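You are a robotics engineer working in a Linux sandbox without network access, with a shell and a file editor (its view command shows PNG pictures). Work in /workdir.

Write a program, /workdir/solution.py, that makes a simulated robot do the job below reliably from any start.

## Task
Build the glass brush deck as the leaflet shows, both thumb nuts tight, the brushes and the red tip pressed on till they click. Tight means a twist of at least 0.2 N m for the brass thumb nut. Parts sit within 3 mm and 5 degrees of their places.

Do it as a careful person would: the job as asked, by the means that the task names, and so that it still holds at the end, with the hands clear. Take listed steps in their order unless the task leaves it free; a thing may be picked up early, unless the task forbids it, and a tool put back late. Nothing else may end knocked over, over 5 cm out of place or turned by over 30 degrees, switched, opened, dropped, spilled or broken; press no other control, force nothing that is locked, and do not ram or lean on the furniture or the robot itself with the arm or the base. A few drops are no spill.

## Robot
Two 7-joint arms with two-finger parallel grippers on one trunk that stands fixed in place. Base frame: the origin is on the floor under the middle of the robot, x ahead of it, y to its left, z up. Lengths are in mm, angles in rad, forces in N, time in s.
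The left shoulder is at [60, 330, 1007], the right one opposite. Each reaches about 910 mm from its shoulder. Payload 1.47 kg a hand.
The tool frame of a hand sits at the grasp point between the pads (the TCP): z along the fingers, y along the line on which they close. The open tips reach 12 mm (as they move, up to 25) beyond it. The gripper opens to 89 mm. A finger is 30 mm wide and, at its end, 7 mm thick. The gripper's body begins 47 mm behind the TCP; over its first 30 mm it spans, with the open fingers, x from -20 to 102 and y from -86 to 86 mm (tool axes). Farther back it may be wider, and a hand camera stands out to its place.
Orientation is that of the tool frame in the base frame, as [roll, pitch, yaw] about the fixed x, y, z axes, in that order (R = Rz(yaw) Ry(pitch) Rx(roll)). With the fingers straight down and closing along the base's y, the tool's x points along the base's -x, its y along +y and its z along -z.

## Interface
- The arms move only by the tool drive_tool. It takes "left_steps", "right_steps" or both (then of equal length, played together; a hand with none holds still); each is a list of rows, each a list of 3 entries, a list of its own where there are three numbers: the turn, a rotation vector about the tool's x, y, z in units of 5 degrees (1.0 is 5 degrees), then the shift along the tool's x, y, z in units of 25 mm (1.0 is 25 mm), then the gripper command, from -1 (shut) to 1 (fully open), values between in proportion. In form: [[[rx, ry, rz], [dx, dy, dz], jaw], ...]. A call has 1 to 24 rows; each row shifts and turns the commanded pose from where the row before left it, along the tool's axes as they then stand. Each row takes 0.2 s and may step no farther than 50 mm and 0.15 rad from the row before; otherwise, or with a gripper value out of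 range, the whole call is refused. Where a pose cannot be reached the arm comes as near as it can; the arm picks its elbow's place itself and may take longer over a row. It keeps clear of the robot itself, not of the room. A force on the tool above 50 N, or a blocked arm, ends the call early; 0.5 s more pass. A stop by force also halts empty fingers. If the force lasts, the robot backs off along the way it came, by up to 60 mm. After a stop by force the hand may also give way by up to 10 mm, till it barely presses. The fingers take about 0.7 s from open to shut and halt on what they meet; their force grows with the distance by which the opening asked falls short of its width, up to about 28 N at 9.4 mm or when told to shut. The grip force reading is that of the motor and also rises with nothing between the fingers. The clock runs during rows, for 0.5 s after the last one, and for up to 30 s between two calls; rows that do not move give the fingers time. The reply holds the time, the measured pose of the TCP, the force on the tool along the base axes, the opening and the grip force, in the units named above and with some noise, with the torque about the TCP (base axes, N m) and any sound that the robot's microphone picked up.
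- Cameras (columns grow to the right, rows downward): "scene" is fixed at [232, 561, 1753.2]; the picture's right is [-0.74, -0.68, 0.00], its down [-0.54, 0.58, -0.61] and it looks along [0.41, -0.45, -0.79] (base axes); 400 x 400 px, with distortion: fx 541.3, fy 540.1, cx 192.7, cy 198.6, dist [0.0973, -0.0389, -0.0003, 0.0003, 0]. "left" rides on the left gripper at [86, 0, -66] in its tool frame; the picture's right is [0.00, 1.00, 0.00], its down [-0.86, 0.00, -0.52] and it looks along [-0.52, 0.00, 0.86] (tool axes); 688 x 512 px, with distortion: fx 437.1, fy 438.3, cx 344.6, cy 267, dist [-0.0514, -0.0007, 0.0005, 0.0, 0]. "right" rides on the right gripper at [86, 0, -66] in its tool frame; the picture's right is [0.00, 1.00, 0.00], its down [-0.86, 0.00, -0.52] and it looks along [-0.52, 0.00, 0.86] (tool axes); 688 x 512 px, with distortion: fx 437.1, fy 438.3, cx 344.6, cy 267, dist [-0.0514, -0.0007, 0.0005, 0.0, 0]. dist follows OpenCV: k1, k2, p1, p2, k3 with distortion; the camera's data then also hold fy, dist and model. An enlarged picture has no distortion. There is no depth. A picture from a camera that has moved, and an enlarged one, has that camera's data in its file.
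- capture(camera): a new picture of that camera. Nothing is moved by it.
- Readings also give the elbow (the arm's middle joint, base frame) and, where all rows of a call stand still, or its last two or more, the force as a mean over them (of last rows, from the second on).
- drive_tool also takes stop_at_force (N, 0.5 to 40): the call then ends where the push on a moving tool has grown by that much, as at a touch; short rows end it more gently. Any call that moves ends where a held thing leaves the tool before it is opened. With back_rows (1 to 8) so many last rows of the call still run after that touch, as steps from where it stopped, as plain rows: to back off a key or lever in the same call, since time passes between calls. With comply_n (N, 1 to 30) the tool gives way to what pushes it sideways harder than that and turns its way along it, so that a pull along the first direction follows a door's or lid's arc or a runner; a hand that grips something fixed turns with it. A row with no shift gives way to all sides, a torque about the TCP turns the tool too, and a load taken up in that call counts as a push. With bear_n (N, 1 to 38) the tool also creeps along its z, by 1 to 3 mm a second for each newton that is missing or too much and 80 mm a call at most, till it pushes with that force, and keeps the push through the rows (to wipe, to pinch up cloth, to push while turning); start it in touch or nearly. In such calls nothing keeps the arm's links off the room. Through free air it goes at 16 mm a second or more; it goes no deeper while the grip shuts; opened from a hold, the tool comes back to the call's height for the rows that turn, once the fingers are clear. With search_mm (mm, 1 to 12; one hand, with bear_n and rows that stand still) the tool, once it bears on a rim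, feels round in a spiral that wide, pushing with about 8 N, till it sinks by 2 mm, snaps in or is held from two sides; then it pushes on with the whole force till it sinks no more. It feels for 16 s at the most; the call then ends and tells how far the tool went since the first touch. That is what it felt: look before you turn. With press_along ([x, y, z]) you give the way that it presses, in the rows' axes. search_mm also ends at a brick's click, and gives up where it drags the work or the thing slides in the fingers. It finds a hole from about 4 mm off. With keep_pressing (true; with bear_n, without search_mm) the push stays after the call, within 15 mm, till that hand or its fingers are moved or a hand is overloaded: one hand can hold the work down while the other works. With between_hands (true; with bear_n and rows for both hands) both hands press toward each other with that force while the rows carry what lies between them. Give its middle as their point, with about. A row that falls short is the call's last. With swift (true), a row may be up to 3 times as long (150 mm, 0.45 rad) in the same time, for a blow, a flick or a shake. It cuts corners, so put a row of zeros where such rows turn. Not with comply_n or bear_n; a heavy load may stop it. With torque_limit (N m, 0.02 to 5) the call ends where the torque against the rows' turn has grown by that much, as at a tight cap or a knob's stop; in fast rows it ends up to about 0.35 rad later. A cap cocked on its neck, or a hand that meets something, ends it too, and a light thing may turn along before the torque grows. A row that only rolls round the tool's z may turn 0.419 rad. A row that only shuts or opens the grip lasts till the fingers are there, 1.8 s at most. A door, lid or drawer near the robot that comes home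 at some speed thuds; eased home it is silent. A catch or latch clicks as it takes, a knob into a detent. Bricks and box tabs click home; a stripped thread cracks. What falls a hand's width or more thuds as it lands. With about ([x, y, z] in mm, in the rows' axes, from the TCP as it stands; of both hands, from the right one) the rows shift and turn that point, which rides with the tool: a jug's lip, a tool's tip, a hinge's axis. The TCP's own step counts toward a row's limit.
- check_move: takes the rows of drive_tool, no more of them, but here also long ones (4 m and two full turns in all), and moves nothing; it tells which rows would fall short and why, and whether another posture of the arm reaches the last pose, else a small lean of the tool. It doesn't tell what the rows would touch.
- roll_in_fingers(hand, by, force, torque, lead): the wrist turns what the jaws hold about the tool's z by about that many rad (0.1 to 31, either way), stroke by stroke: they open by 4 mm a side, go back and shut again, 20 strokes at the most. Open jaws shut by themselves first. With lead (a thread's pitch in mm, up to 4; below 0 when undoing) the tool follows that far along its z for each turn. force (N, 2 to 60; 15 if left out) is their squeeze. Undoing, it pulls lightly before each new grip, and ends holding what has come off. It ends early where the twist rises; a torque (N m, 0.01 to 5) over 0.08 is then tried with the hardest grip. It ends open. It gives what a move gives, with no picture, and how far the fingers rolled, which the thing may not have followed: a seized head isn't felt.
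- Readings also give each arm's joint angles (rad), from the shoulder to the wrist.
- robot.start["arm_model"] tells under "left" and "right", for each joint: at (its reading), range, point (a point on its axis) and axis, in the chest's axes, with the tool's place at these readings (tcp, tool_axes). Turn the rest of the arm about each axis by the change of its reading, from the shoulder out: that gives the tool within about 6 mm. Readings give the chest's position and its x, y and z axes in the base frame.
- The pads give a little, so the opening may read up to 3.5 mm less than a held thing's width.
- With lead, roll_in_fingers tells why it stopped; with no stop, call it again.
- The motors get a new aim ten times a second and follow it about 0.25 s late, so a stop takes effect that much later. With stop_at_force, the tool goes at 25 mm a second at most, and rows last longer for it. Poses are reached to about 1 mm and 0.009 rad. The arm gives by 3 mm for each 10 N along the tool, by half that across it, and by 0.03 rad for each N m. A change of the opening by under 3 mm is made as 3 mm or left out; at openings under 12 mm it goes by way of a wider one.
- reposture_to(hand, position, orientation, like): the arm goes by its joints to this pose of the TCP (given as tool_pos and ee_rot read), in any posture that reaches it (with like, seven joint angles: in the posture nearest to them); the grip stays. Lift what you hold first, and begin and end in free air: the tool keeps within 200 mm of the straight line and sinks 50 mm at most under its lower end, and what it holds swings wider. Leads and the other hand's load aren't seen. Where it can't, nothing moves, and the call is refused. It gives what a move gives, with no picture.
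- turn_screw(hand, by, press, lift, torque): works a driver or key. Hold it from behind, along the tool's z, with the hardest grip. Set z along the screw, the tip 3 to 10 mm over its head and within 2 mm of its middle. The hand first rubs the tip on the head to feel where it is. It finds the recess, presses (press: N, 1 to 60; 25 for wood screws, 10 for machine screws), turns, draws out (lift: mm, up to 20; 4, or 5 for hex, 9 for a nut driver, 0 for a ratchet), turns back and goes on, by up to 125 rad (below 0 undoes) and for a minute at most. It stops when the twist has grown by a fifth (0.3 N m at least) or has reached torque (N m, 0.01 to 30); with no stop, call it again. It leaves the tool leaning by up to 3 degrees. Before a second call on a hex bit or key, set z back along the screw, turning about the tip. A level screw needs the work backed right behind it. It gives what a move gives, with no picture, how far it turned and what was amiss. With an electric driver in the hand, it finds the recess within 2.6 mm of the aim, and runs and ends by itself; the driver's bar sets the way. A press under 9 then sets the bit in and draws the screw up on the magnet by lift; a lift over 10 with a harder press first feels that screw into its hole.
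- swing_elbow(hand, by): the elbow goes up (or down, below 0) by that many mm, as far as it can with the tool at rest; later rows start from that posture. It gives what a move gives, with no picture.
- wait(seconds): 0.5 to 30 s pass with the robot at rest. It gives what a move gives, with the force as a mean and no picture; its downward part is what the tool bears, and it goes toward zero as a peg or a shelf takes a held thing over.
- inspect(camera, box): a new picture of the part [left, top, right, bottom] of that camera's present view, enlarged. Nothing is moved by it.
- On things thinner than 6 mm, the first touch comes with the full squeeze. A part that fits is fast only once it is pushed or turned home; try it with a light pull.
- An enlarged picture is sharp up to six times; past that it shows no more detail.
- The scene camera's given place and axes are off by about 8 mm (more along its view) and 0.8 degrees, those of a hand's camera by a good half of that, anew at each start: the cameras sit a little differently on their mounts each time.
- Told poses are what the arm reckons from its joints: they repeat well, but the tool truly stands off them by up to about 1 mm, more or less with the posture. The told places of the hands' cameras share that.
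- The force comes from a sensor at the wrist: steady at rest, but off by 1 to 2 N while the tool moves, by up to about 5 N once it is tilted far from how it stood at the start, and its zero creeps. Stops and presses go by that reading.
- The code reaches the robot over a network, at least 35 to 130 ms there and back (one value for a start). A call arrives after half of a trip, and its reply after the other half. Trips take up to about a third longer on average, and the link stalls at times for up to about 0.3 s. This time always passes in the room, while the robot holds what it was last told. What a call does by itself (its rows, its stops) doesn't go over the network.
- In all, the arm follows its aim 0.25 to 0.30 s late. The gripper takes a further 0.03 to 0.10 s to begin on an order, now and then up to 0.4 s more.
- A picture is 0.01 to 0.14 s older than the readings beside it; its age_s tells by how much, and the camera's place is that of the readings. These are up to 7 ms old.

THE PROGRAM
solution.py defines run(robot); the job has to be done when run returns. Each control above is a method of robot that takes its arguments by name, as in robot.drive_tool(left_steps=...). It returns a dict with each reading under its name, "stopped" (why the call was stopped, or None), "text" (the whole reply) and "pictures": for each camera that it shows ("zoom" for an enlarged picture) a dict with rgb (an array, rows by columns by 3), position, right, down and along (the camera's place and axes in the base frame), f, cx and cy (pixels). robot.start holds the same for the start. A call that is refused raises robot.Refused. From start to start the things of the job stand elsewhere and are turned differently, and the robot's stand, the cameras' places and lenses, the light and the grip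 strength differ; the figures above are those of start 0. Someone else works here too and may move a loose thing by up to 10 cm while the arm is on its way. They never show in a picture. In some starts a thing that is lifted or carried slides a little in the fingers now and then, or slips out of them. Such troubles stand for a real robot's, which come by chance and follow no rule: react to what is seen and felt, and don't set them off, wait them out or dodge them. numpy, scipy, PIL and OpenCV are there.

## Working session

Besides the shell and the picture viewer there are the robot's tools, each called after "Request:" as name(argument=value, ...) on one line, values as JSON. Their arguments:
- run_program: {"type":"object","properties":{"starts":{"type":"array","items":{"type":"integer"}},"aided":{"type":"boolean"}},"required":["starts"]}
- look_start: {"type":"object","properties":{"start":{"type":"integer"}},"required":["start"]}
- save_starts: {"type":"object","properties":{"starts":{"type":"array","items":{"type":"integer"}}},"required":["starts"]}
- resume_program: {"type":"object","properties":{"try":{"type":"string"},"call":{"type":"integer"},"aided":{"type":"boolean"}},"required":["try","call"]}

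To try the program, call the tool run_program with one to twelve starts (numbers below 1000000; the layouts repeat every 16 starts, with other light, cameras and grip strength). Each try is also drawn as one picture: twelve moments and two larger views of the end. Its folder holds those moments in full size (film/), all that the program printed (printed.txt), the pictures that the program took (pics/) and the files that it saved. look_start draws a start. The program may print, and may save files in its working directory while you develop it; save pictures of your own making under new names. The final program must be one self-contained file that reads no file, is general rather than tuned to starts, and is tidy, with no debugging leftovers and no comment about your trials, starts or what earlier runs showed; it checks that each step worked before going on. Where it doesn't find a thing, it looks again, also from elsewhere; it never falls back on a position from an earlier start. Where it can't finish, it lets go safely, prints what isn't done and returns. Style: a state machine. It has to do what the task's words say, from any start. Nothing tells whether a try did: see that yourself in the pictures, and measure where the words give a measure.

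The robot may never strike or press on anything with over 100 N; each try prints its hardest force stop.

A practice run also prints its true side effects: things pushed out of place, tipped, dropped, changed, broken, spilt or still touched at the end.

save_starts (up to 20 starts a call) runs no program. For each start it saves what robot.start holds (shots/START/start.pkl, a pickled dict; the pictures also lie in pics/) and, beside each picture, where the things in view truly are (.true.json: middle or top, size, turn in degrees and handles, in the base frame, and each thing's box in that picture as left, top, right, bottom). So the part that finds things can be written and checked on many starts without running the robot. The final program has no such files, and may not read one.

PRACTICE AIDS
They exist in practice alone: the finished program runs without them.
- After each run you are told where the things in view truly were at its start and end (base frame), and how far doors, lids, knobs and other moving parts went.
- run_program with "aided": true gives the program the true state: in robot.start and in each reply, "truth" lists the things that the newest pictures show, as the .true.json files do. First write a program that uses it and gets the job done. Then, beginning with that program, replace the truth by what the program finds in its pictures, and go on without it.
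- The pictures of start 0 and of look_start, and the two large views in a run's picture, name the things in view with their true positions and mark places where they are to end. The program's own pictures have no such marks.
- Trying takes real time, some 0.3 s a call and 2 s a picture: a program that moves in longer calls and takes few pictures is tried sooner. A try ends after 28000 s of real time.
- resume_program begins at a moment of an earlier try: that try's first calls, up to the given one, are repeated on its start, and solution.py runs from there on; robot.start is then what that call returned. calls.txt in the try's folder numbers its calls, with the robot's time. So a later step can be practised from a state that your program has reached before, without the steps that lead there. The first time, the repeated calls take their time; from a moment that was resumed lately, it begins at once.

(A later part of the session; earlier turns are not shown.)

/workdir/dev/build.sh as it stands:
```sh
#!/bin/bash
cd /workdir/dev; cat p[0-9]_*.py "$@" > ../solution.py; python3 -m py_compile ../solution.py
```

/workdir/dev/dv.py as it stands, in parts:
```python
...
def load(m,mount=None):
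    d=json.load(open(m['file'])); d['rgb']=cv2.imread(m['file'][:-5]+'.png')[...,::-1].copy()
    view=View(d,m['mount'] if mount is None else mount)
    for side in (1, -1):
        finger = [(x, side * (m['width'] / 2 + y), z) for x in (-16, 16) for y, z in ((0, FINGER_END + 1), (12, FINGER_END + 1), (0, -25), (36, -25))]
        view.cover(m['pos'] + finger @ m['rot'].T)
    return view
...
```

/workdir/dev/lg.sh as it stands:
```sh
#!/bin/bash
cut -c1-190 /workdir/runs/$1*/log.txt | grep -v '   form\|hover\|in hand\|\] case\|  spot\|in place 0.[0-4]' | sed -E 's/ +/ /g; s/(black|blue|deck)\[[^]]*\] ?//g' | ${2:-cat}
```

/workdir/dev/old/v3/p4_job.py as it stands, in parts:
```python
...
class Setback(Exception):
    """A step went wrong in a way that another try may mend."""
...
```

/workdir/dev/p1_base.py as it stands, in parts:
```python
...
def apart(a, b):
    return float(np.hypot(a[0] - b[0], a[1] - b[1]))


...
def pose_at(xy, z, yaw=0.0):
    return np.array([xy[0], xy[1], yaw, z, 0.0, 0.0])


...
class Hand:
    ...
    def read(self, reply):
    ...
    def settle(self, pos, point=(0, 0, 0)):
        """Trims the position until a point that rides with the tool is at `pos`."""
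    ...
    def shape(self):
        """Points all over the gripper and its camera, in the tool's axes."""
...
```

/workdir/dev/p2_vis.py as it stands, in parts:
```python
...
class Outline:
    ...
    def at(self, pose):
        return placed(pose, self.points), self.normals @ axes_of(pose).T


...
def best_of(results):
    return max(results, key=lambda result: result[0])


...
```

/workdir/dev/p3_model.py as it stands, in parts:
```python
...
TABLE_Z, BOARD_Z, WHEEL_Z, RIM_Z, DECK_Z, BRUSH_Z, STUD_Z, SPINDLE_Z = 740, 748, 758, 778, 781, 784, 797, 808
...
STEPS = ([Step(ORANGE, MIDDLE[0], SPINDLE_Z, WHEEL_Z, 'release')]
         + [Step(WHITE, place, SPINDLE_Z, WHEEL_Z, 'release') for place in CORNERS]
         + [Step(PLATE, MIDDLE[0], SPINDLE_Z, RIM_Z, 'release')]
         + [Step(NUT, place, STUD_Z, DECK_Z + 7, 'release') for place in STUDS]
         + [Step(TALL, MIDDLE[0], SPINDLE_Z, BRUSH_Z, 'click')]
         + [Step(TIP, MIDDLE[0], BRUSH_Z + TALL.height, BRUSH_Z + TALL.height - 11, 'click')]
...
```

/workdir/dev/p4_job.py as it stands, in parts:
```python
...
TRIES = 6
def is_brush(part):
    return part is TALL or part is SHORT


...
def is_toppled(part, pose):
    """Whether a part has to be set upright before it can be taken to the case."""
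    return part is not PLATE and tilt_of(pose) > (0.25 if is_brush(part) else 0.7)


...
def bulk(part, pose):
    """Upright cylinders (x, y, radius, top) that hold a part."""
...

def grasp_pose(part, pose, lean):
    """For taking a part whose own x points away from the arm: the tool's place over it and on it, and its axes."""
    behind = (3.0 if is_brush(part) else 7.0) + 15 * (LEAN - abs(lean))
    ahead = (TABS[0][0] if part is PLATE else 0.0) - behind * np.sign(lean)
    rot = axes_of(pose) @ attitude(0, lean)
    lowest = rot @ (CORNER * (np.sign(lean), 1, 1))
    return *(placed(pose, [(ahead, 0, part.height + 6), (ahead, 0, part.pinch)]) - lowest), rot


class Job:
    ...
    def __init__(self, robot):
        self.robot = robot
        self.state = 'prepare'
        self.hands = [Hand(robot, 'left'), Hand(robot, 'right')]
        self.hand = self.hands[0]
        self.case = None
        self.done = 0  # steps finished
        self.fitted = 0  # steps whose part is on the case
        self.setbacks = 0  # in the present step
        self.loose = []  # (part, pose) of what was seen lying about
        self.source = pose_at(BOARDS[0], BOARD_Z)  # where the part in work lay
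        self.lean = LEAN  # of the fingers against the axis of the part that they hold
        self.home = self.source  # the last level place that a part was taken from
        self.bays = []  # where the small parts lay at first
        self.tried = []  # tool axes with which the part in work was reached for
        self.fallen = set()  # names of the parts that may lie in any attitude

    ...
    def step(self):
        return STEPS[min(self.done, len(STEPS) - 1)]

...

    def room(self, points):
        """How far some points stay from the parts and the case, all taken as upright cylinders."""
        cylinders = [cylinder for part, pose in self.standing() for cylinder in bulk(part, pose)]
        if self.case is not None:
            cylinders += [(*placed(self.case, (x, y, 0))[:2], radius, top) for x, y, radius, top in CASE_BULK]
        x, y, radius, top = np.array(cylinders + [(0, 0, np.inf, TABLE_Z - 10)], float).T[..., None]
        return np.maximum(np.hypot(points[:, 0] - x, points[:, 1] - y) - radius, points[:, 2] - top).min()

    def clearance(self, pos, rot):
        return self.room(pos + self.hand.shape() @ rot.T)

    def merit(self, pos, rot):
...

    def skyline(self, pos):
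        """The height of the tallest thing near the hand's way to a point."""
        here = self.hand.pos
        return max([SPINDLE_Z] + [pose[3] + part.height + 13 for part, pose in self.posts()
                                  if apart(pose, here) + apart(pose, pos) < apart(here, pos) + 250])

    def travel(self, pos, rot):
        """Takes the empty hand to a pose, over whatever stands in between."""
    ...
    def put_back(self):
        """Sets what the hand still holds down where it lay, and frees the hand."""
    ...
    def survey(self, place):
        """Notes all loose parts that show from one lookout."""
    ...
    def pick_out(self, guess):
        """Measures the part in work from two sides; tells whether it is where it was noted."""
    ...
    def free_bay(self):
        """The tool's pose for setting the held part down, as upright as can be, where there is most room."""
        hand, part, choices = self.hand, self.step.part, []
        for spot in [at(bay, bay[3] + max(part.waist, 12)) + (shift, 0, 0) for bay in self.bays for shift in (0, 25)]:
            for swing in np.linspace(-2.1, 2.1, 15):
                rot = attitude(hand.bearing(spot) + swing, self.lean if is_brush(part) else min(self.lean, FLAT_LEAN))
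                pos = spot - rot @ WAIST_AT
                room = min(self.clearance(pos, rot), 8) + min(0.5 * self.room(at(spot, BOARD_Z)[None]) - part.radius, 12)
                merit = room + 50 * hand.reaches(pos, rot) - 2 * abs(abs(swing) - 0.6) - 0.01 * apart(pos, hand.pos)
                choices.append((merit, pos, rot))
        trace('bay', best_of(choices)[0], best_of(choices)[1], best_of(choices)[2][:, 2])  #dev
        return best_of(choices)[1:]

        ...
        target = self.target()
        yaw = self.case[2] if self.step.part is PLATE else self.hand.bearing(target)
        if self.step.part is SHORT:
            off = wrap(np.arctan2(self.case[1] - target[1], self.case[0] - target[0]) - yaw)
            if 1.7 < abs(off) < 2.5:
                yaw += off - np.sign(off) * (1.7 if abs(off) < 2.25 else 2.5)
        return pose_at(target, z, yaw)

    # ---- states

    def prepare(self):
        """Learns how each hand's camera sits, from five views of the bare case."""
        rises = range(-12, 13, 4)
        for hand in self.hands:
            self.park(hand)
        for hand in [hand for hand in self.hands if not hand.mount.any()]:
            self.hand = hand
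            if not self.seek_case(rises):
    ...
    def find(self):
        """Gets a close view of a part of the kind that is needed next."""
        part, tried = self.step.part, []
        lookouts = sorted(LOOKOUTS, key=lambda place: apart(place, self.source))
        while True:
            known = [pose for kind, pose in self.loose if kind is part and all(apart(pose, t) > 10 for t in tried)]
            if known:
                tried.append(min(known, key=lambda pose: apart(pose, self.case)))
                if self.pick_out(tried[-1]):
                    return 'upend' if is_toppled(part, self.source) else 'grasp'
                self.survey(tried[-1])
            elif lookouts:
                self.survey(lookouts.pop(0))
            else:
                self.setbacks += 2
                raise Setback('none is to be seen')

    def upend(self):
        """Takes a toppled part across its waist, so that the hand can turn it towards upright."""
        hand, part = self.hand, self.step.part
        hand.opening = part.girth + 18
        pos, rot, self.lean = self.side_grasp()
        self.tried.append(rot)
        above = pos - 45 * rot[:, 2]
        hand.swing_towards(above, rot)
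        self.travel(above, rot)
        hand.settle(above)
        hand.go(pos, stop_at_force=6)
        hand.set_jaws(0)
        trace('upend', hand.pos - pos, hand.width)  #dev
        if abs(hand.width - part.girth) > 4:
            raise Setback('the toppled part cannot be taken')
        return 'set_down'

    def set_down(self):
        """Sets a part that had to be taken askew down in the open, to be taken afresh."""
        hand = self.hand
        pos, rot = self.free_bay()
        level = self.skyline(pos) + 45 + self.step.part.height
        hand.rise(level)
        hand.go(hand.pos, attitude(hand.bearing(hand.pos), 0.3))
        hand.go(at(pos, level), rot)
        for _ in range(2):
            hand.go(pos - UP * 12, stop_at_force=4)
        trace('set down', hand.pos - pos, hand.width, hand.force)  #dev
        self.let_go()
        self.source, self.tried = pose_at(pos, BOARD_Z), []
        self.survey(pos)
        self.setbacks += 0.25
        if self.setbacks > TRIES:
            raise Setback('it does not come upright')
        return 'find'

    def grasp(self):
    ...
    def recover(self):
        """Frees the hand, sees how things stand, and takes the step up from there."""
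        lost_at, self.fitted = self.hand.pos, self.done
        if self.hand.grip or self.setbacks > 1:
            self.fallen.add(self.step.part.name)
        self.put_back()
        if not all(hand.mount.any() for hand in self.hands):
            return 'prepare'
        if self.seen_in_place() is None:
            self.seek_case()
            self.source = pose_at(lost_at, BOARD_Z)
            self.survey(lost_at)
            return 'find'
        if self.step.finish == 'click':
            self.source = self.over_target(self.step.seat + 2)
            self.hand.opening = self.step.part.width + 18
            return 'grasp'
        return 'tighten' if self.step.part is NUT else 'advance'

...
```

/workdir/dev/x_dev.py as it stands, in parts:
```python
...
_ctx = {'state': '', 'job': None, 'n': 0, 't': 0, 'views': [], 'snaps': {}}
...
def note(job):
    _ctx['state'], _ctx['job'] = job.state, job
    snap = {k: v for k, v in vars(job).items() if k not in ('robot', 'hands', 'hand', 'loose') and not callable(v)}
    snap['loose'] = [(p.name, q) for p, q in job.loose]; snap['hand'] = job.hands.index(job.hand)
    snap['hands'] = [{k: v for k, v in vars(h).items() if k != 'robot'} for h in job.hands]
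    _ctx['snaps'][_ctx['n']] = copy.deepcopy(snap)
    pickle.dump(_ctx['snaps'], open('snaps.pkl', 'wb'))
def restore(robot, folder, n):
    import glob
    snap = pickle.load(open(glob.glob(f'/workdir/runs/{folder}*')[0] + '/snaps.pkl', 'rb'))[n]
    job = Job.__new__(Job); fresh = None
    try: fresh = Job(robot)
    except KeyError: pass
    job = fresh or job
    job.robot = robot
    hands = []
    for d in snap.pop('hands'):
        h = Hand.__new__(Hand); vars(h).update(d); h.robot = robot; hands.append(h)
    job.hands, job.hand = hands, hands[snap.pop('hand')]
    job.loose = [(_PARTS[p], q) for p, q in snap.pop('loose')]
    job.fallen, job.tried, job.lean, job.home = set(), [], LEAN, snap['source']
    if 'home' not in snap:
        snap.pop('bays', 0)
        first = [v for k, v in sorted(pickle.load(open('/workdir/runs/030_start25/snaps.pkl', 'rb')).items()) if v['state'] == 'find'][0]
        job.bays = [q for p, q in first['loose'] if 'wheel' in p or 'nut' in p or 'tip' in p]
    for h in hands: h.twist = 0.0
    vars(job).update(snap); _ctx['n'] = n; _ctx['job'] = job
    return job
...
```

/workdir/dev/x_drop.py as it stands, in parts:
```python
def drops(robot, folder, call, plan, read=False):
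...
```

Request:
resume_program(try="058_start56", call=255)

```text
start 56: the program ran to its end; ended at 881 s after 113 calls; force stops 0; side effects: none; picture: runs/059_start56/film.png
truly, at the start (base frame, mm): brush deck case middle [720.0, -17.0, 774.0], turned -82.0 degrees; orange drive wheel middle [657.0, 286.0, 758.0], turned -87.0 degrees; white drive wheel middle [652.0, 375.0, 758.0], turned -87.0 degrees; white drive wheel middle [663.0, 197.0, 758.0], turned -87.0 degrees; white drive wheel middle [578.0, 326.0, 758.0], turned -87.0 degrees; white drive wheel middle [583.0, 237.0, 758.0], turned -87.0 degrees; deck plate middle [777.0, 293.0, 767.0], turned -87.0 degrees; tall black glass brush middle [736.0, -256.0, 814.0], turned -94.0 degrees; short blue glass brush middle [658.0, -208.0, 799.0], turned -94.0 degrees; short blue glass brush middle [653.0, -296.0, 799.0], turned -94.0 degrees; short blue glass brush middle [647.0, -383.0, 799.0], turned -94.0 degrees; short blue glass brush middle [730.0, -345.0, 799.0], turned -94.0 degrees; red brush tip middle [573.0, -291.0, 760.0], turned -94.0 degrees; brass thumb nut middle [578.0, -221.0, 756.0], turned -94.0 degrees; brass thumb nut middle [569.0, -360.0, 756.0], turned -94.0 degrees; brush board middle [708.0, -299.0, 753.0], turned -94.0 degrees
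truly, at the end (base frame, mm): brush deck case middle [719.0, -17.0, 774.0], turned -82.0 degrees; orange drive wheel middle [720.0, -17.0, 768.0], turned -108.0 degrees; white drive wheel middle [684.0, -64.0, 768.0], turned -123.0 degrees; white drive wheel middle [756.0, 30.0, 768.0], turned -92.0 degrees; white drive wheel middle [672.0, 19.0, 768.0], turned -101.0 degrees; deck plate middle [719.0, -16.0, 789.0], turned -82.0 degrees; tall black glass brush middle [735.0, -256.0, 814.0], turned -94.0 degrees; short blue glass brush middle [658.0, -208.0, 799.0], turned -94.0 degrees; short blue glass brush middle [653.0, -296.0, 799.0], turned -94.0 degrees; short blue glass brush middle [647.0, -383.0, 799.0], turned -94.0 degrees; short blue glass brush middle [730.0, -345.0, 799.0], turned -94.0 degrees; red brush tip middle [573.0, -291.0, 760.0], turned -94.0 degrees; brass thumb nut middle [730.0, -94.0, 789.0], turned -123.0 degrees; brass thumb nut middle [709.0, 60.0, 789.0], turned -89.0 degrees; drive wheel board middle [707.0, 289.0, 748.0], turned -87.0 degrees; brush deck leaflet middle [995.0, 119.0, 873.0], turned -91.0 degrees
thumb nut, grasp: it is no longer where it was seen
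```

```bash
cd /workdir/dev; ./lg.sh 059 "head -30"; cat > x26.py <<'E'
def run(robot):
    job = restore(robot, '058_start55', 412)
    adv = job.advance
    job.advance = lambda: (adv(), setattr(job, 'done', 14), None)[2] if not job.tried and 'x' in vars(job) else adv()
    sd = job.set_down
    job.set_down = lambda: (setattr(job, 'x', 1), sd())[1]
    job.run()
E
./build.sh x_dev.py x26.py
```

```text
547 #261 [7find] rough [ 567.75 -360.52 0. 747.56 0. 0. ]
547 #261 [7find] picked 1.00 [ 567.66 -360.53 0. 748.26 0. 0. ]
553 #265 [7grasp] SETBACK it is no longer where it was seen
569 #277 [7recover] survey [ 561. -360.2] thumb[ 614. -325. 748.] red[ 572. -292. 754.] bl
576 #283 [7find] rough [ 613.59 -324.67 0. 747.92 0. 0. ]
576 #283 [7find] picked 1.00 [ 613.57 -324.68 0. 748.49 0. 0. ]
576 #283 [7grasp] free side 28.11 [ 613.57 -324.68 0.61 748. 0. 0. ] 1.00
588 #290 [7set_down] bay 52.61 [ 583.39 -366. 772.08] [ 0.72 0.43 -0.54]
605 #295 [7set_down] set down [0.71 0.3 4.82] 26.30 [-0.3 0. -0.6]
614 #301 [7set_down] survey [ 583.39 -366. ] thumb[ 595. -360. 753.] red[ 572. -292. 754.] 
623 #307 [7find] rough [ 594.95 -359.25 0. 748.73 0. 0. ]
623 #307 [7find] picked 0.99 [ 595.04 -359.21 0. 747.66 0. 0. ]
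642 #320 [7insert] lower [707.58 60.02 0.54 787.31 0. -0. ] 788 [-0.6 0. -0.1]
646 #324 [7release] in place 0.96 [-0.03 0.35] -0.88 [205.88 179.13 43.83]
653 #328 [7tighten] nut 0.98 [-0.04 0.28]
860 #362 [7tighten] tight 0.00 14 [708.2 60.2 808.7]
881 #368 [7tighten] in place 1.00 [-0.2 0.28] -6.14 [167.32 145.79 32.73]
```

Request:
resume_program(try="058_start55", call=412)

```text
start 55: the program ran to its end; ended at 1052 s after 66 calls; force stops 0; side effects: none; picture: runs/060_start55/film.png
truly, at the start (base frame, mm): brush deck case middle [704.0, -23.0, 774.0], turned -93.0 degrees; orange drive wheel middle [669.0, 289.0, 758.0], turned -87.0 degrees; white drive wheel middle [665.0, 378.0, 758.0], turned -87.0 degrees; white drive wheel middle [674.0, 200.0, 758.0], turned -87.0 degrees; white drive wheel middle [590.0, 330.0, 758.0], turned -87.0 degrees; white drive wheel middle [594.0, 241.0, 758.0], turned -87.0 degrees; deck plate middle [789.0, 295.0, 767.0], turned -87.0 degrees; tall black glass brush middle [730.0, -267.0, 814.0], turned -88.0 degrees; short blue glass brush middle [648.0, -227.0, 799.0], turned -88.0 degrees; short blue glass brush middle [652.0, -315.0, 799.0], turned -88.0 degrees; short blue glass brush middle [655.0, -403.0, 799.0], turned -88.0 degrees; short blue glass brush middle [733.0, -357.0, 799.0], turned -88.0 degrees; red brush tip middle [572.0, -318.0, 760.0], turned -88.0 degrees; brass thumb nut middle [569.0, -248.0, 756.0], turned -88.0 degrees; brass thumb nut middle [574.0, -388.0, 756.0], turned -88.0 degrees
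truly, at the end (base frame, mm): brush deck case middle [703.0, -23.0, 774.0], turned -93.0 degrees; orange drive wheel middle [703.0, -23.0, 768.0], turned -113.0 degrees; white drive wheel middle [659.0, -63.0, 768.0], turned -125.0 degrees; white drive wheel middle [743.0, -67.0, 768.0], turned -117.0 degrees; deck plate middle [704.0, -23.0, 789.0], turned -93.0 degrees; tall black glass brush middle [703.0, -23.0, 849.0], turned -68.0 degrees; short blue glass brush middle [747.0, 16.0, 834.0], turned -1.0 degrees; short blue glass brush middle [652.0, -315.0, 799.0], turned -88.0 degrees; short blue glass brush middle [655.0, -403.0, 799.0], turned -88.0 degrees; short blue glass brush middle [733.0, -357.0, 799.0], turned -88.0 degrees; red brush tip middle [703.0, -23.0, 915.0], turned -64.0 degrees; brass thumb nut middle [699.0, -101.0, 789.0], turned -108.0 degrees; brass thumb nut middle [707.0, 55.0, 789.0], turned -79.0 degrees; brush deck leaflet middle [1004.0, 74.0, 873.0], turned -88.0 degrees; drive wheel board middle [719.0, 292.0, 748.0], turned -87.0 degrees; brush board middle [707.0, -313.0, 753.0], turned -88.0 degrees
```

```bash
cd /workdir/dev; ./lg.sh 060 "head -30"; grep -a '\(4[2-9][0-9]\) 10' ../runs/060*/joints.txt | head -40
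```

```text
939 #0 [] !! left [ 520.8 329.1 1019.9] 38.70 {'stopped': 'stopped in row 4 (right hand): the held thing left the tool; the commanded pose is now the measured one'}
939 #0 [] !! right [ 644.2 -228.3 936.6] 0.00 {'stopped': 'stopped in row 4 (right hand): the held thing left the tool; the commanded pose is now the measured one'}
950 #422 [10recover] survey [ 644.1 -228.1] T1.3
959 #428 [10find] rough [ 656.43 -228.75 -0.61 768. 0.61 1.1 ]
959 #428 [10upend] side grasp 33.63 [ 738.93 -272.64 813.21] [ 0.11 -0.18 -0.98] 1.45 66
975 #436 [10upend] upend [0.37 0.54 0.59] 17.70
975 #436 [10set_down] bay 39.43 [ 582.69 -257.9 850.14] [ 0.72 0.68 -0.12]
993 #441 [10set_down] set down [0.21 0.7 1.16] 17.70 [-0.8 0.2 1.7]
1002 #447 [10set_down] survey [ 582.69 -257.9 ] 
1013 #453 [10find] rough [ 593.21 -246.33 0. 749.21 0. 0. ]
1013 #453 [10find] picked 0.96 [ 593.27 -246.32 0. 748.42 0. 0. ]
1041 #472 [10insert] lower [747.54 16.61 0.46 784.92 0. -0. ] 784 [-0.9 0.6 3.5]
1043 #473 [10click] press 16 [749.21 17.48 0.46 784.67 0.01 -0.02] [-1.11 0.35 13.04] 
1046 #474 [10click] press 24 [750.76 18.61 0.46 783.15 0.02 -0.04] [ 1.69 2.14 21.21] snap
1049 #476 [10click] eased [747.33 17.11 0.46 783.31 0. -0. ] [-2.64 0.93 2.49]
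421 10 recover right 604 -234 997 0.17 0.20 -0.06 -0.03 2.25 -0.02 0.40 0.02
423 10 find right 604 -234 1006 0.17 0.20 -0.07 -0.02 2.23 -0.02 0.43 0.02
424 10 find right 611 -210 1005 0.21 0.22 -0.03 -0.01 2.19 -0.01 0.44 0.01
425 10 find right 649 -201 938 0.21 0.22 0.19 -0.00 2.13 -0.01 0.27 0.01
427 10 find right 660 -257 938 0.12 0.16 0.19 -0.04 2.13 0.02 0.27 -0.02
429 10 upend right 660 -257 1005 0.12 0.16 0.09 -0.04 2.04 0.00 0.46 -0.01
430 10 upend right 619 -276 1004 -0.53 0.57 0.24 -0.45 1.69 -0.10 1.14 0.70
431 10 upend right 734 -265 857 -0.53 0.40 0.79 -0.36 1.29 0.07 1.00 0.64
432 10 upend right 734 -264 858 -0.53 0.40 0.79 -0.36 1.29 0.07 1.00 0.64
433 10 upend right 734 -265 858 -0.53 0.40 0.79 -0.36 1.30 0.07 1.00 0.64
434 10 upend right 733 -264 857 -0.53 0.40 0.79 -0.36 1.30 0.07 1.00 0.64
435 10 upend right 739 -272 814 -0.53 0.37 0.86 -0.35 1.30 0.08 0.92 0.63
436 10 upend right 739 -272 814 -0.53 0.37 0.86 -0.35 1.30 0.08 0.92 0.63
437 10 set_down right 738 -272 1013 -0.53 0.33 0.76 -0.36 0.89 0.05 1.42 0.59
438 10 set_down right 739 -272 1013 0.08 0.23 0.50 -0.20 1.35 0.12 1.00 -0.06
439 10 set_down right 583 -259 1014 0.75 -0.13 -0.07 -0.04 2.46 1.99 1.05 -2.47
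440 10 set_down right 583 -257 851 0.75 -0.11 0.41 -0.11 2.42 2.13 1.31 -2.85
441 10 set_down right 583 -257 851 0.75 -0.11 0.41 -0.11 2.42 2.13 1.31 -2.85
442 10 set_down right 583 -257 851 0.75 -0.11 0.41 -0.11 2.42 2.13 1.31 -2.85
443 10 set_down right 582 -257 911 0.75 -0.09 0.22 -0.11 2.46 2.10 1.22 -2.73
444 10 set_down right 582 -258 1006 0.75 -0.08 -0.04 -0.10 2.47 2.00 1.07 -2.50
445 10 set_down right 526 -266 1006 0.13 0.13 -0.35 0.01 2.50 -0.01 0.45 0.01
446 10 set_down right 544 -263 997 0.14 0.13 -0.27 0.01 2.46 -0.01 0.41 0.01
448 10 find right 544 -263 1005 0.14 0.13 -0.28 0.01 2.44 -0.01 0.44 0.01
449 10 find right 513 -207 1005 0.26 0.25 -0.35 0.01 2.50 0.00 0.45 0.00
450 10 find right 546 -198 921 0.26 0.24 -0.08 0.02 2.51 -0.01 0.16 0.01
452 10 find right 554 -252 920 0.15 0.18 -0.08 -0.03 2.53 -0.02 0.15 0.02
454 10 grasp right 591 -247 885 0.16 0.18 0.11 -0.02 2.42 0.00 0.07 0.00
455 10 grasp right 589 -247 884 0.16 0.18 0.11 -0.03 2.43 0.00 0.06 0.00
456 10 grasp right 591 -247 884 0.16 0.18 0.11 -0.02 2.42 0.00 0.06 0.00
457 10 grasp right 590 -247 884 0.16 0.18 0.11 -0.03 2.43 0.00 0.06 0.00
458 10 grasp right 591 -247 885 0.16 0.18 0.11 -0.02 2.42 0.00 0.07 0.00
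460 10 grasp right 590 -247 863 0.16 0.18 0.16 -0.02 2.44 0.01 -0.00 -0.00
461 10 grasp right 590 -247 863 0.16 0.18 0.16 -0.02 2.44 0.00 -0.00 -0.00
463 10 carry right 590 -247 937 0.15 0.18 -0.01 -0.03 2.38 -0.01 0.23 0.01
464 10 carry right 755 -58 937 0.37 0.33 0.64 0.06 1.45 -0.08 0.51 0.05
465 10 carry right 764 -26 937 0.41 0.36 0.72 0.07 1.32 -0.08 0.56 0.04
466 10 carry right 756 7 937 0.45 0.40 0.75 0.08 1.27 -0.09 0.58 0.05
467 10 carry right 743 15 937 0.46 0.41 0.71 0.08 1.33 -0.10 0.56 0.07
469 10 insert right 742 12 928 0.46 0.41 0.72 0.08 1.35 -0.10 0.53 0.06
```

View /workdir/runs/060_start55/film.png

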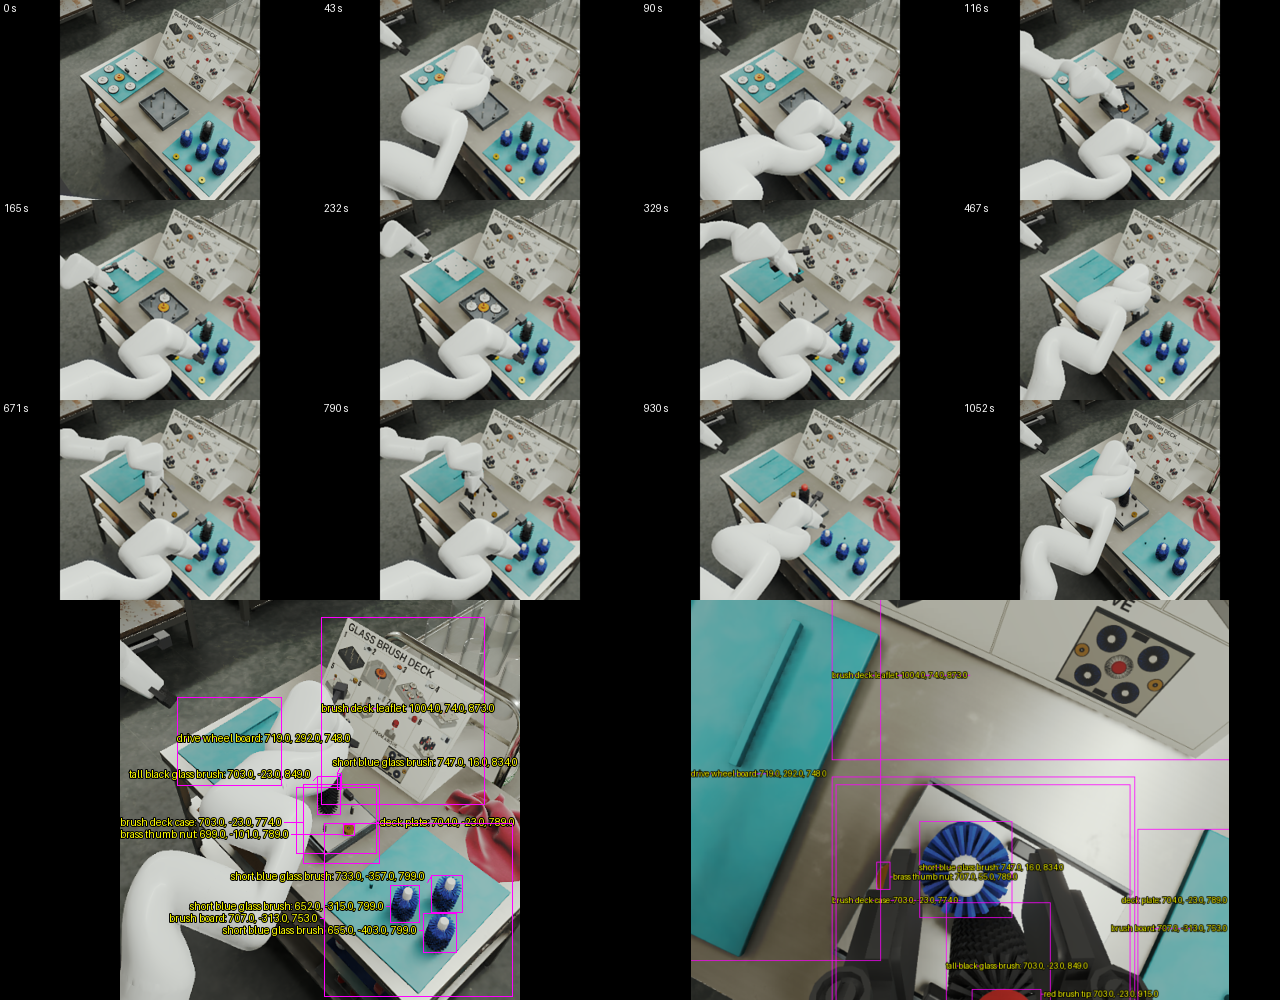

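```bash
cd /workdir/dev; cp p*.py old/v5/; grep -n 'step\.part' p4_job.py | cut -c1-170
```

```text
104:                print(f'{self.step.part.name}, {self.state}: {setback}')
109:            print('not done:', step.part.name)
134:        return [(step.part, pose_at(self.target(step), step.seat, self.case[2]))
198:        sag = step.part.radius * np.sin(tilt_of(hand.held()))
206:            hand.rise(CLEAR_Z + step.part.height)
234:        hand.set_jaws(max(hand.width, self.step.part.width) + 16)
252:        parts = [step.part.name for step in STEPS[:self.fitted]]
295:        part = self.step.part
304:        kinds = {step.part.name: step.part for step in STEPS[self.fitted:]}.values()
306:                           + [(self.step.part, pose) for pose in self.spot_fallen([view], place, 60 + self.step.part.radius / 2)]):
309:        trace('survey', np.array(place[:2]), *[f'{p.name.split()[-2]}{q[[0, 1, 3]].round()}' + (f'T{tilt_of(q):.1f}' if tilt_of(q) > 0.1 else '') for p, q in self.loo
317:        part = self.step.part
348:        part, pose = self.step.part, self.source
361:        hand, part, pose = self.hand, self.step.part, self.source
382:        hand, part, choices = self.hand, self.step.part, []
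395:        hand, part = self.hand, self.step.part
407:        return abs(self.hand.width - self.step.part.width) < 3.5
415:        part, seat = self.step.part, self.step.seat
432:        yaw = self.case[2] if self.step.part is PLATE else self.hand.bearing(target)
433:        if self.step.part is SHORT:
475:        part, tried = self.step.part, []
492:        hand, part = self.hand, self.step.part
511:        level = self.skyline(pos) + 45 + self.step.part.height
527:        hand, part = self.hand, self.step.part
558:            if step.part is not PLATE:
559:                view.cover(solid(hand.held(), step.part.radius + 1, 0, 0.85 * step.part.height))
589:        return 'tighten' if self.step.part is NUT else 'advance'
639:            self.fallen.add(self.step.part.name)
650:            self.hand.opening = self.step.part.width + 18
652:        return 'tighten' if self.step.part is NUT else 'advance'
```

```bash
cd /workdir/dev; cat > sub.py <<'E'
def sub(f, pairs):
    s=open(f).read()
    for a,b in pairs:
        assert s.count(a)==1,(f,a,s.count(a))
        s=s.replace(a,b)
    open(f,'w').write(s)
E
python3 - <<'E'
from sub import sub
s=open('p4_job.py').read().replace('self.step.part','self.part'); open('p4_job.py','w').write(s)
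sub('p4_job.py',[
("""        self.loose = []  # (part""","""        self.part = STEPS[0].part  # in work: that of the present step, or a brush that is in its way
        self.loose = []  # (part"""),
("""def grasp_pose(part, pose, lean):""","""def distance(points, cylinders):
    \"\"\"How far some points stay from upright cylinders; below zero inside them.\"\"\"
    x, y, radius, top = np.array(cylinders, float).T[..., None]
    return np.maximum(np.hypot(points[:, 0] - x, points[:, 1] - y) - radius, points[:, 2] - top).min()


def grasp_pose(part, pose, lean):"""),
("""        x, y, radius, top = np.array(cylinders + [(0, 0, np.inf, TABLE_Z - 10)], float).T[..., None]
        return np.maximum(np.hypot(points[:, 0] - x, points[:, 1] - y) - radius, points[:, 2] - top).min()
""","""        return distance(points, cylinders + [(0, 0, np.inf, TABLE_Z - 10)])
"""),
("""    def skyline(self, pos):""","""    def blockers(self, rot, *places):
        \"\"\"The loose brushes that stand in the way of the hand at these places.\"\"\"
        points = np.vstack([place + self.hand.shape() @ rot.T for place in places])
        return [(part, pose) for part, pose in self.loose if is_brush(part) and not is_toppled(part, pose)
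                and distance(points, bulk(part, pose)) < (4 if self.tried else -2)]

    def skyline(self, pos):"""),
("""                tried.append(min(known, key=lambda pose: apart(pose, self.case)))
""","""                tried.append(min(known, key=lambda pose: (is_toppled(part, pose) and apart(pose, self.case) > 200,
                                                          apart(pose, self.case))))
"""),
("""        self.tried.append(rot)
        above = pos - 45 * rot[:, 2]
""","""        above = pos - 45 * rot[:, 2]
        if self.part is self.step.part and self.blockers(rot, above, pos):
            return self.make_room(*self.blockers(rot, above, pos)[0])
        self.tried.append(rot)
"""),
("""        self.tried.append(rot)
        self.travel(above, rot)
        hand.settle(above)
        share""","""        if not is_brush(part) and self.blockers(rot, above, pos):
            return self.make_room(*self.blockers(rot, above, pos)[0])
        self.tried.append(rot)
        self.travel(above, rot)
        hand.settle(above)
        share"""),
("""        self.source, self.tried = pose_at(pos, BOARD_Z), []
        self.survey(pos)
        self.setbacks += 0.25
        if self.setbacks > TRIES:
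            raise Setback('it does not come upright')
        return 'find'
""","""        self.source, self.tried = pose_at(pos, BOARD_Z), []
        self.fallen.add(self.part.name)
        self.survey(pos)
        self.detour('it does not come upright')
        self.part = self.step.part
        return 'find'
"""),
("""    # ---- states
""","""    def detour(self, trouble):
        self.setbacks += 0.25
        if self.setbacks > TRIES:
            raise Setback(trouble)

    def make_room(self, brush, pose):
        \"\"\"Leaves the part in work for a brush that hems it in; gives the state that takes that brush away.\"\"\"
        self.detour('it stays hemmed in')
        self.loose.append((self.part, self.source))
        self.part, self.tried = brush, []
        if not self.pick_out(pose):
            raise Setback('it is no longer where it was seen')
        return 'upend'

    # ---- states
"""),
("""        self.setbacks = 0
        return 'find' if""","""        self.part, self.setbacks = self.step.part, 0
        return 'find' if"""),
("""        self.put_back()
        if not all(""","""        self.put_back()
        self.part = self.step.part
        if not all("""),
])
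sub('x_dev.py',[("if k not in ('robot', 'hands', 'hand', 'loose')","if k not in ('robot', 'hands', 'hand', 'loose', 'part')"),
("_ctx['n'] = n; _ctx['job'] = job","job.part = job.step.part; _ctx['n'] = n; _ctx['job'] = job")])
E
sed -n '/def upend/,/def grasp/p' p4_job.py
```

```text
    def upend(self):
        """Takes a toppled part across its waist, so that the hand can turn it towards upright."""
        hand, part = self.hand, self.part
        hand.opening = part.girth + 18
        pos, rot, self.lean = self.side_grasp()
        above = pos - 45 * rot[:, 2]
        if self.part is self.step.part and self.blockers(rot, above, pos):
            return self.make_room(*self.blockers(rot, above, pos)[0])
        self.tried.append(rot)
        hand.swing_towards(above, rot)
        self.travel(above, rot)
        hand.settle(above)
        hand.go(pos, stop_at_force=6)
        hand.set_jaws(0)
        trace('upend', hand.pos - pos, hand.width)  #dev
        if abs(hand.width - part.girth) > 4:
            raise Setback('the toppled part cannot be taken')
        return 'set_down'

    def set_down(self):
        """Sets a part that had to be taken askew down in the open, to be taken afresh."""
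        hand = self.hand
        pos, rot = self.free_bay()
        level = self.skyline(pos) + 45 + self.part.height
        hand.rise(level)
        hand.go(hand.pos, attitude(hand.bearing(hand.pos), 0.3))
        hand.go(at(pos, level), rot)
        for _ in range(2):
            hand.go(pos - UP * 12, stop_at_force=4)
        trace('set down', hand.pos - pos, hand.width, hand.force)  #dev
        self.let_go()
        self.source, self.tried = pose_at(pos, BOARD_Z), []
        self.fallen.add(self.part.name)
        self.survey(pos)
        self.detour('it does not come upright')
        self.part = self.step.part
        return 'find'

    def grasp(self):
```

```bash
cd /workdir/dev; cat > x26.py <<'E'
def run(robot):
    job = restore(robot, '058_start56', 255)
    job.tried = [np.eye(3)]
    job.run()
E
./build.sh x_dev.py x26.py
```

```text
(no output)
```

Request:
resume_program(try="058_start56", call=255)

```text
start 56: the program ran to its end; ended at 1312 s after 342 calls; force stops 0; side effects: none; picture: runs/061_start56/film.png
truly, at the start (base frame, mm): brush deck case middle [720.0, -17.0, 774.0], turned -82.0 degrees; orange drive wheel middle [657.0, 286.0, 758.0], turned -87.0 degrees; white drive wheel middle [652.0, 375.0, 758.0], turned -87.0 degrees; white drive wheel middle [663.0, 197.0, 758.0], turned -87.0 degrees; white drive wheel middle [578.0, 326.0, 758.0], turned -87.0 degrees; white drive wheel middle [583.0, 237.0, 758.0], turned -87.0 degrees; deck plate middle [777.0, 293.0, 767.0], turned -87.0 degrees; tall black glass brush middle [736.0, -256.0, 814.0], turned -94.0 degrees; short blue glass brush middle [658.0, -208.0, 799.0], turned -94.0 degrees; short blue glass brush middle [653.0, -296.0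, 799.0], turned -94.0 degrees; short blue glass brush middle [647.0, -383.0, 799.0], turned -94.0 degrees; short blue glass brush middle [730.0, -345.0, 799.0], turned -94.0 degrees; red brush tip middle [573.0, -291.0, 760.0], turned -94.0 degrees; brass thumb nut middle [578.0, -221.0, 756.0], turned -94.0 degrees; brass thumb nut middle [569.0, -360.0, 756.0], turned -94.0 degrees; brush board middle [708.0, -299.0, 753.0], turned -94.0 degrees
truly, at the end (base frame, mm): brush deck case middle [719.0, -17.0, 774.0], turned -82.0 degrees; orange drive wheel middle [720.0, -17.0, 768.0], turned -109.0 degrees; white drive wheel middle [684.0, -64.0, 768.0], turned -124.0 degrees; white drive wheel middle [756.0, 30.0, 768.0], turned -92.0 degrees; white drive wheel middle [672.0, 19.0, 768.0], turned -101.0 degrees; deck plate middle [719.0, -16.0, 789.0], turned -82.0 degrees; tall black glass brush middle [719.0, -17.0, 849.0], turned -75.0 degrees; short blue glass brush middle [755.0, 30.0, 834.0], turned -78.0 degrees; short blue glass brush middle [672.0, 19.0, 834.0], turned -31.0 degrees; short blue glass brush middle [683.0, -64.0, 834.0], turned -37.0 degrees; short blue glass brush middle [766.0, -53.0, 834.0], turned -48.0 degrees; red brush tip middle [719.0, -17.0, 915.0], turned -62.0 degrees; brass thumb nut middle [729.0, -94.0, 789.0], turned -123.0 degrees; brass thumb nut middle [709.0, 60.0, 789.0], turned 118.0 degrees; brush board middle [707.0, -299.0, 753.0], turned -94.0 degrees; drive wheel board middle [707.0, 289.0, 748.0], turned -87.0 degrees
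thumb nut, grasp: it is no longer where it was seen
```

```bash
cd /workdir/dev; ./lg.sh 061 "head -70" | grep -v 'press\|eased'
```

```text
546 #261 [7find] rough [ 567.4 -360.36 0. 747.64 0. 0. ]
546 #261 [7find] picked 0.99 [ 567.5 -360.38 0. 748.17 0. 0. ]
549 #263 [7grasp] SETBACK it is no longer where it was seen
567 #275 [7recover] survey [ 560.4 -359.6] thumb[ 614. -325. 749.] red[ 572. -292. 754.] bl
576 #281 [7find] rough [ 613.85 -324.47 0. 748.24 0. 0. ]
576 #281 [7find] picked 1.00 [ 613.82 -324.51 0. 748.94 0. 0. ]
576 #281 [7grasp] free side 27.62 [ 613.82 -324.51 0.61 748. 0. 0. ] 1.00
584 #287 [7grasp] rough [ 646.16 -383.55 0. 748.13 0. 0. ]
584 #287 [7grasp] picked 0.99 [ 646.15 -383.53 0. 747.42 0. 0. ]
584 #287 [7upend] side grasp 36.77 [ 642.33 -383.53 860.81] [ 0.43 0. -0.9 ] 0.45 56
597 #296 [7upend] upend [0.37 0.23 1.69] 17.60
597 #296 [7set_down] bay 40.43 [ 589.53 -362.29 862.27] [ 0.37 0.22 -0.9 ]
613 #301 [7set_down] set down [ 0.17 -0.11 0.23] 17.60 [-0.8 0. 0.3]
617 #305 [7set_down] survey [ 589.53 -362.29] 
637 #313 [7find] rough [ 613.51 -324.87 0. 748.41 0. 0. ]
637 #313 [7find] picked 1.00 [ 613.39 -324.85 0. 747.84 0. 0. ]
637 #313 [7grasp] free side -2.14 [ 613.39 -324.85 -2.39 748. 0. 0. ] 0.20
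646 #319 [7grasp] rough [ 651.35 -296.11 -0. 748.54 -0. -0. ]
646 #319 [7grasp] picked 0.99 [ 651.41 -295.98 0. 748.17 0. 0. ]
646 #319 [7upend] side grasp 36.78 [ 647.59 -295.98 860.81] [ 0.43 0. -0.9 ] 0.45 56
664 #325 [7upend] upend [-0.09 0.88 1.69] 17.60
664 #325 [7set_down] bay 40.13 [ 598.61 -223.65 860. ] [ 0.3 0.31 -0.9 ]
682 #330 [7set_down] set down [ 0.19 -0.05 2.3 ] 17.60 [-0.4 0.1 0.4]
686 #334 [7set_down] survey [ 598.61 -223.65] 
704 #340 [7find] rough [ 613.41 -324.98 0. 749.19 0. 0. ]
704 #340 [7find] picked 1.00 [ 613.41 -324.93 0. 747.76 0. 0. ]
704 #340 [7grasp] free side 34.49 [ 613.41 -324.93 -1.99 748. 0. 0. ] 0.20
717 #346 [7set_down] bay 41.66 [ 598.12 -290.78 781.3 ] [ 0.11 0.16 -0.98]
737 #351 [7set_down] set down [ 0.18 -0.22 15.2 ] 24.80 [-0.6 -0.3 -0.9]
742 #355 [7set_down] survey [ 598.12 -290.78] thumb[ 598. -288. 750.]
760 #363 [7find] rough [ 598.38 -288.46 -0.82 748.39 0.03 0.05]
760 #363 [7find] picked 1.00 [ 599.08 -288.98 0. 748.06 0. 0. ]
760 #363 [7grasp] free side 32.45 [ 599.08 -288.98 -0.12 748. 0. 0. ] 1.00
781 #374 [7set_down] bay 48.18 [660.28 188.85 773.42] [ 0.21 0.82 -0.54]
802 #379 [7set_down] set down [ 0.22 -0.45 3.58] 26.60 [ 0.1 -0.6 0.4]
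812 #385 [7set_down] survey [660.28 188.85] thumb[664. 205. 745.]
829 #391 [7find] rough [663.24 203.92 -0.48 748.07 0.01 0.09]
829 #391 [7find] picked 0.98 [664.54 203.68 0. 747.85 0. 0. ]
856 #405 [7insert] lower [709.34 61.62 -0.39 787.5 0. -0. ] 788 [ 0.2 -1.9 2.3]
860 #409 [7release] in place 1.00 [-0.13 0.3 ] -0.06 [176.8 154.05 35.97]
861 #411 [7tighten] nut 1.00 [-0.11 0.26]
1068 #444 [7tighten] tight 0.00 14 [709.2 60.1 808.9]
1081 #450 [7tighten] in place 1.00 [-0.06 0.33] -6.56 [178.09 154.45 35.81]
1089 #457 [8find] rough [ 733.96 -256.29 0. 746.78 0. 0. ]
1089 #457 [8find] picked 0.99 [ 733.86 -256.31 0. 747.39 0. 0. ]
1103 #467 [8insert] lower [719.35 -16.8 0.45 784.83 -0. -0.01] 784 [-0.9 -0.5 3. ]
1120 #479 [9find] rough [ 565.04 -288.95 0. 747.76 0. 0. ]
1120 #479 [9find] picked 0.88 [ 564.99 -289.11 0. 749.97 0. 0. ]
1140 #493 [9insert] lower [717.94 -16.5 0.44 905.25 0.01 -0. ] 904 [-0.4 -0.5 0.9]
1154 #504 [10find] rough [ 655.12 -207.26 -0.03 748.05 0.01 0.02]
1154 #504 [10find] picked 0.99 [ 656.79 -208.12 0. 748.3 0. 0. ]
1176 #517 [10insert] lower [755.06 30.94 0.48 785.01 0. -0. ] 784 [-0.7 -0.5 3.5]
1193 #529 [11find] rough [ 600.15 -217.96 -0. 747.05 0.03 0. ]
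1193 #529 [11find] picked 0.99 [ 600.4 -220.37 0. 747.64 0. 0. ]
1217 #541 [11insert] lower [670.76 19.45 0.52 784.9 0. -0. ] 784 [-0.4 -0.2 0.7]
1233 #553 [12find] rough [ 728.15 -346.2 -0.22 748.48 -0.01 -0. ]
1233 #553 [12find] picked 0.99 [ 728.09 -345.88 0. 748.11 0. 0. ]
1260 #566 [12insert] lower [765.91 -52.25 0.79 785. -0. -0. ] 784 [-0.3 -0.1 0.4]
```

```bash
cd /workdir/dev; python3 - <<'E'
from sub import sub
sub('p4_job.py',[
("""    def room(self, points):
        \"\"\"How far some points stay from the parts and the case, all taken as upright cylinders.\"\"\"
""","""    def obstacles(self):
        \"\"\"The parts and the case as upright cylinders.\"\"\"
"""),
("""        return distance(points, cylinders + [(0, 0, np.inf, TABLE_Z - 10)])
""","""        return cylinders
"""),
("""        return self.room(pos + self.hand.shape() @ rot.T)
""","""        return distance(pos + self.hand.shape() @ rot.T, self.obstacles() + [(0, 0, np.inf, TABLE_Z - 10)])
"""),
("""    def blockers(self, rot, *places):
        \"\"\"The loose brushes that stand in the way of the hand at these places.\"\"\"
        points = np.vstack([place + self.hand.shape() @ rot.T for place in places])
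        return [(part, pose) for part, pose in self.loose if is_brush(part) and not is_toppled(part, pose)
                and distance(points, bulk(part, pose)) < (4 if self.tried else -2)]
""","""    def blocker(self, rot, *places):
        \"\"\"The loose brush that stands most in the way of the hand at these places, or None.\"\"\"
        points = np.vstack([place + self.hand.shape() @ rot.T for place in places])
        brushes = [(-distance(points, bulk(part, pose)), (part, pose)) for part, pose in self.loose
                   if is_brush(part) and not is_toppled(part, pose)]
        return best_of(brushes + [(-4 if self.tried else 2, None)])[1]
"""),
("""        if self.part is self.step.part and self.blockers(rot, above, pos):
            return self.make_room(*self.blockers(rot, above, pos)[0])
""","""        blocker = self.blocker(rot, above, pos)
        if blocker and part is self.step.part:
            return self.make_room(*blocker)
"""),
("""        if not is_brush(part) and self.blockers(rot, above, pos):
            return self.make_room(*self.blockers(rot, above, pos)[0])
""","""        blocker = self.blocker(rot, above, pos)
        if blocker and not is_brush(part):
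            return self.make_room(*blocker)
"""),
("""                room = min(self.clearance(pos, rot), 8) + min(0.5 * self.room(at(spot, BOARD_Z)[None]) - part.radius, 12)
                merit = room + 50""","""                room = min(self.clearance(pos, rot), 8) + min(0.3 * (around - part.radius), 20)
                merit = room + 50"""),
("""            for swing in np.linspace(-2.1, 2.1, 15):
""","""            around = distance(at(spot, BOARD_Z)[None], self.obstacles())
            for swing in np.linspace(-2.1, 2.1, 15):
"""),
])
E
python3 -c "
import pickle
S=pickle.load(open(f'/workdir/runs/058_start52/snaps.pkl','rb')); print([(k,v['done']) for k,v in S.items() if v['state']=='find'])
"
cat > x27.py <<'E'
def run(robot):
    drops(robot, '058_start52', CALL, PLAN)
E

```

```text
[(46, 0), (70, 1), (90, 2), (113, 3), (136, 4), (161, 5), (182, 6), (252, 7), (320, 8), (344, 9), (369, 10), (399, 11), (427, 12), (453, 13)]
```

```bash
cd /workdir/dev; cat > ex.sh <<'E'
#!/bin/bash
# ex.sh FOLDER CALL PLAN
cd /workdir/dev; echo "def run(robot):
    drops(robot, '$1', $2, $3)" > x27.py; ./build.sh x_dev.py x_drop.py x27.py
E
chmod +x ex.sh; ./ex.sh 058_start52 369 "[(0.15, 0.3, 0), (0.5, -0.3, 0), (0.3, 0.35, 0)]"
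```

```text
(no output)
```

Request:
resume_program(try="058_start52", call=369)

```text
start 52: the program ran to its end; ended at 1095 s after 151 calls; force stops 0; side effects: none; picture: runs/062_start52/film.png
truly, at the start (base frame, mm): brush deck case middle [700.0, -10.0, 774.0], turned -90.0 degrees; orange drive wheel middle [656.0, 289.0, 758.0], turned -87.0 degrees; white drive wheel middle [652.0, 378.0, 758.0], turned -87.0 degrees; white drive wheel middle [660.0, 201.0, 758.0], turned -87.0 degrees; white drive wheel middle [577.0, 330.0, 758.0], turned -87.0 degrees; white drive wheel middle [581.0, 241.0, 758.0], turned -87.0 degrees; deck plate middle [776.0, 295.0, 767.0], turned -87.0 degrees; tall black glass brush middle [730.0, -266.0, 814.0], turned -93.0 degrees; short blue glass brush middle [652.0, -218.0, 799.0], turned -93.0 degrees; short blue glass brush middle [647.0, -306.0, 799.0], turned -93.0 degrees; short blue glass brush middle [643.0, -394.0, 799.0], turned -93.0 degrees; short blue glass brush middle [725.0, -355.0, 799.0], turned -93.0 degrees; red brush tip middle [568.0, -302.0, 760.0], turned -93.0 degrees; brass thumb nut middle [571.0, -232.0, 756.0], turned -93.0 degrees; brass thumb nut middle [564.0, -372.0, 756.0], turned -93.0 degrees; drive wheel board middle [706.0, 292.0, 748.0], turned -87.0 degrees
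truly, at the end (base frame, mm): brush deck case middle [699.0, -10.0, 774.0], turned -90.0 degrees; white drive wheel middle [742.0, -53.0, 768.0], turned -112.0 degrees; deck plate middle [700.0, -9.0, 789.0], turned -90.0 degrees; tall black glass brush middle [699.0, -10.0, 849.0], turned -72.0 degrees; short blue glass brush middle [770.0, -156.0, 764.0], turned -100.0 degrees; short blue glass brush middle [574.0, -143.0, 764.0], turned -95.0 degrees; short blue glass brush middle [643.0, -394.0, 799.0], turned -93.0 degrees; short blue glass brush middle [742.0, 32.0, 834.0], turned -63.0 degrees; red brush tip middle [699.0, -10.0, 915.0], turned -70.0 degrees; brass thumb nut middle [699.0, -88.0, 789.0], turned -123.0 degrees; brass thumb nut middle [700.0, 68.0, 789.0], turned -85.0 degrees; brush deck leaflet middle [988.0, 134.0, 873.0], turned -90.0 degrees; drive wheel board middle [706.0, 292.0, 748.0], turned -87.0 degrees; brush board middle [702.0, -309.0, 753.0], turned -93.0 degrees
short blue brush, carry: dropped
short blue brush, carry: dropped
short blue brush, carry: dropped
```

```bash
cd /workdir/dev; ./lg.sh 062 "head -70" | grep -v 'press\|eased'
```

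```text
853 #375 [10find] rough [ 652.03 -217.5 0. 748.37 0. 0. ]
853 #375 [10find] picked 0.97 [ 651.9 -217.51 0. 747.42 0. 0. ]
868 #389 [10carry] DROP 0.15 0.30 [ 632.45 -188.13 0.25 825.13 -0.07 0.29]
871 #391 [10carry] SETBACK dropped
881 #401 [10recover] survey [ 660.4 -180.9] T1.5
894 #407 [10find] rough [ 646.14 -160.28 2.57 764.02 -0.91 -1.26]
894 #407 [10upend] side grasp 35.86 [558.04 -96.1 776.09] [ 0.44 -0.37 -0.82] 0.95 66
909 #412 [10upend] upend [ 0.76 -0.2 0.01] 17.20
909 #412 [10set_down] bay 74.98 [657.56 188.58 860.06] [ 0.2 0.79 -0.58]
931 #417 [10set_down] set down [ 0.04 0.02 -0.06] 17.20 [ 0.4 -0.6 -1. ]
939 #423 [10set_down] survey [657.56 188.58] 
950 #429 [10find] rough [660.17 195.68 0.17 748.03 -0. 0. ]
950 #429 [10find] picked 0.97 [660.39 195.81 0. 747.56 0. 0. ]
973 #445 [10carry] DROP 0.50 -0.30 [ 725.14 -111.56 -0.59 849.05 -0.16 -0.25]
976 #447 [10carry] SETBACK dropped
988 #458 [10recover] survey [693.6 -89.9] T1.7
1006 #466 [10find] survey [ 721.19 -145.91] 
1019 #472 [10find] rough [ 647.16 -305.96 -0.01 748.17 -0.01 0. ]
1019 #472 [10find] picked 0.99 [ 647.37 -305.53 0. 747.93 0. 0. ]
1036 #483 [10carry] DROP 0.30 0.35 [ 641.12 -154.5 0.29 827.1 -0.09 0.34]
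1037 #484 [10carry] !! right [ 674.6 -145.9 936.8] 38.40 {'heard': 'thud'}
1038 #485 [10carry] SETBACK dropped
1049 #495 [10recover] survey [ 674.5 -146.3] 
1062 #501 [10find] rough [ 725.33 -355.4 -0.17 747.95 -0.01 -0.01]
1062 #501 [10find] picked 0.97 [ 724.84 -354.57 0. 747.88 0. 0. ]
1084 #514 [10insert] lower [742.69 32.73 0.49 784.52 0.01 -0. ] 784 [0.8 0.6 1.8]
```

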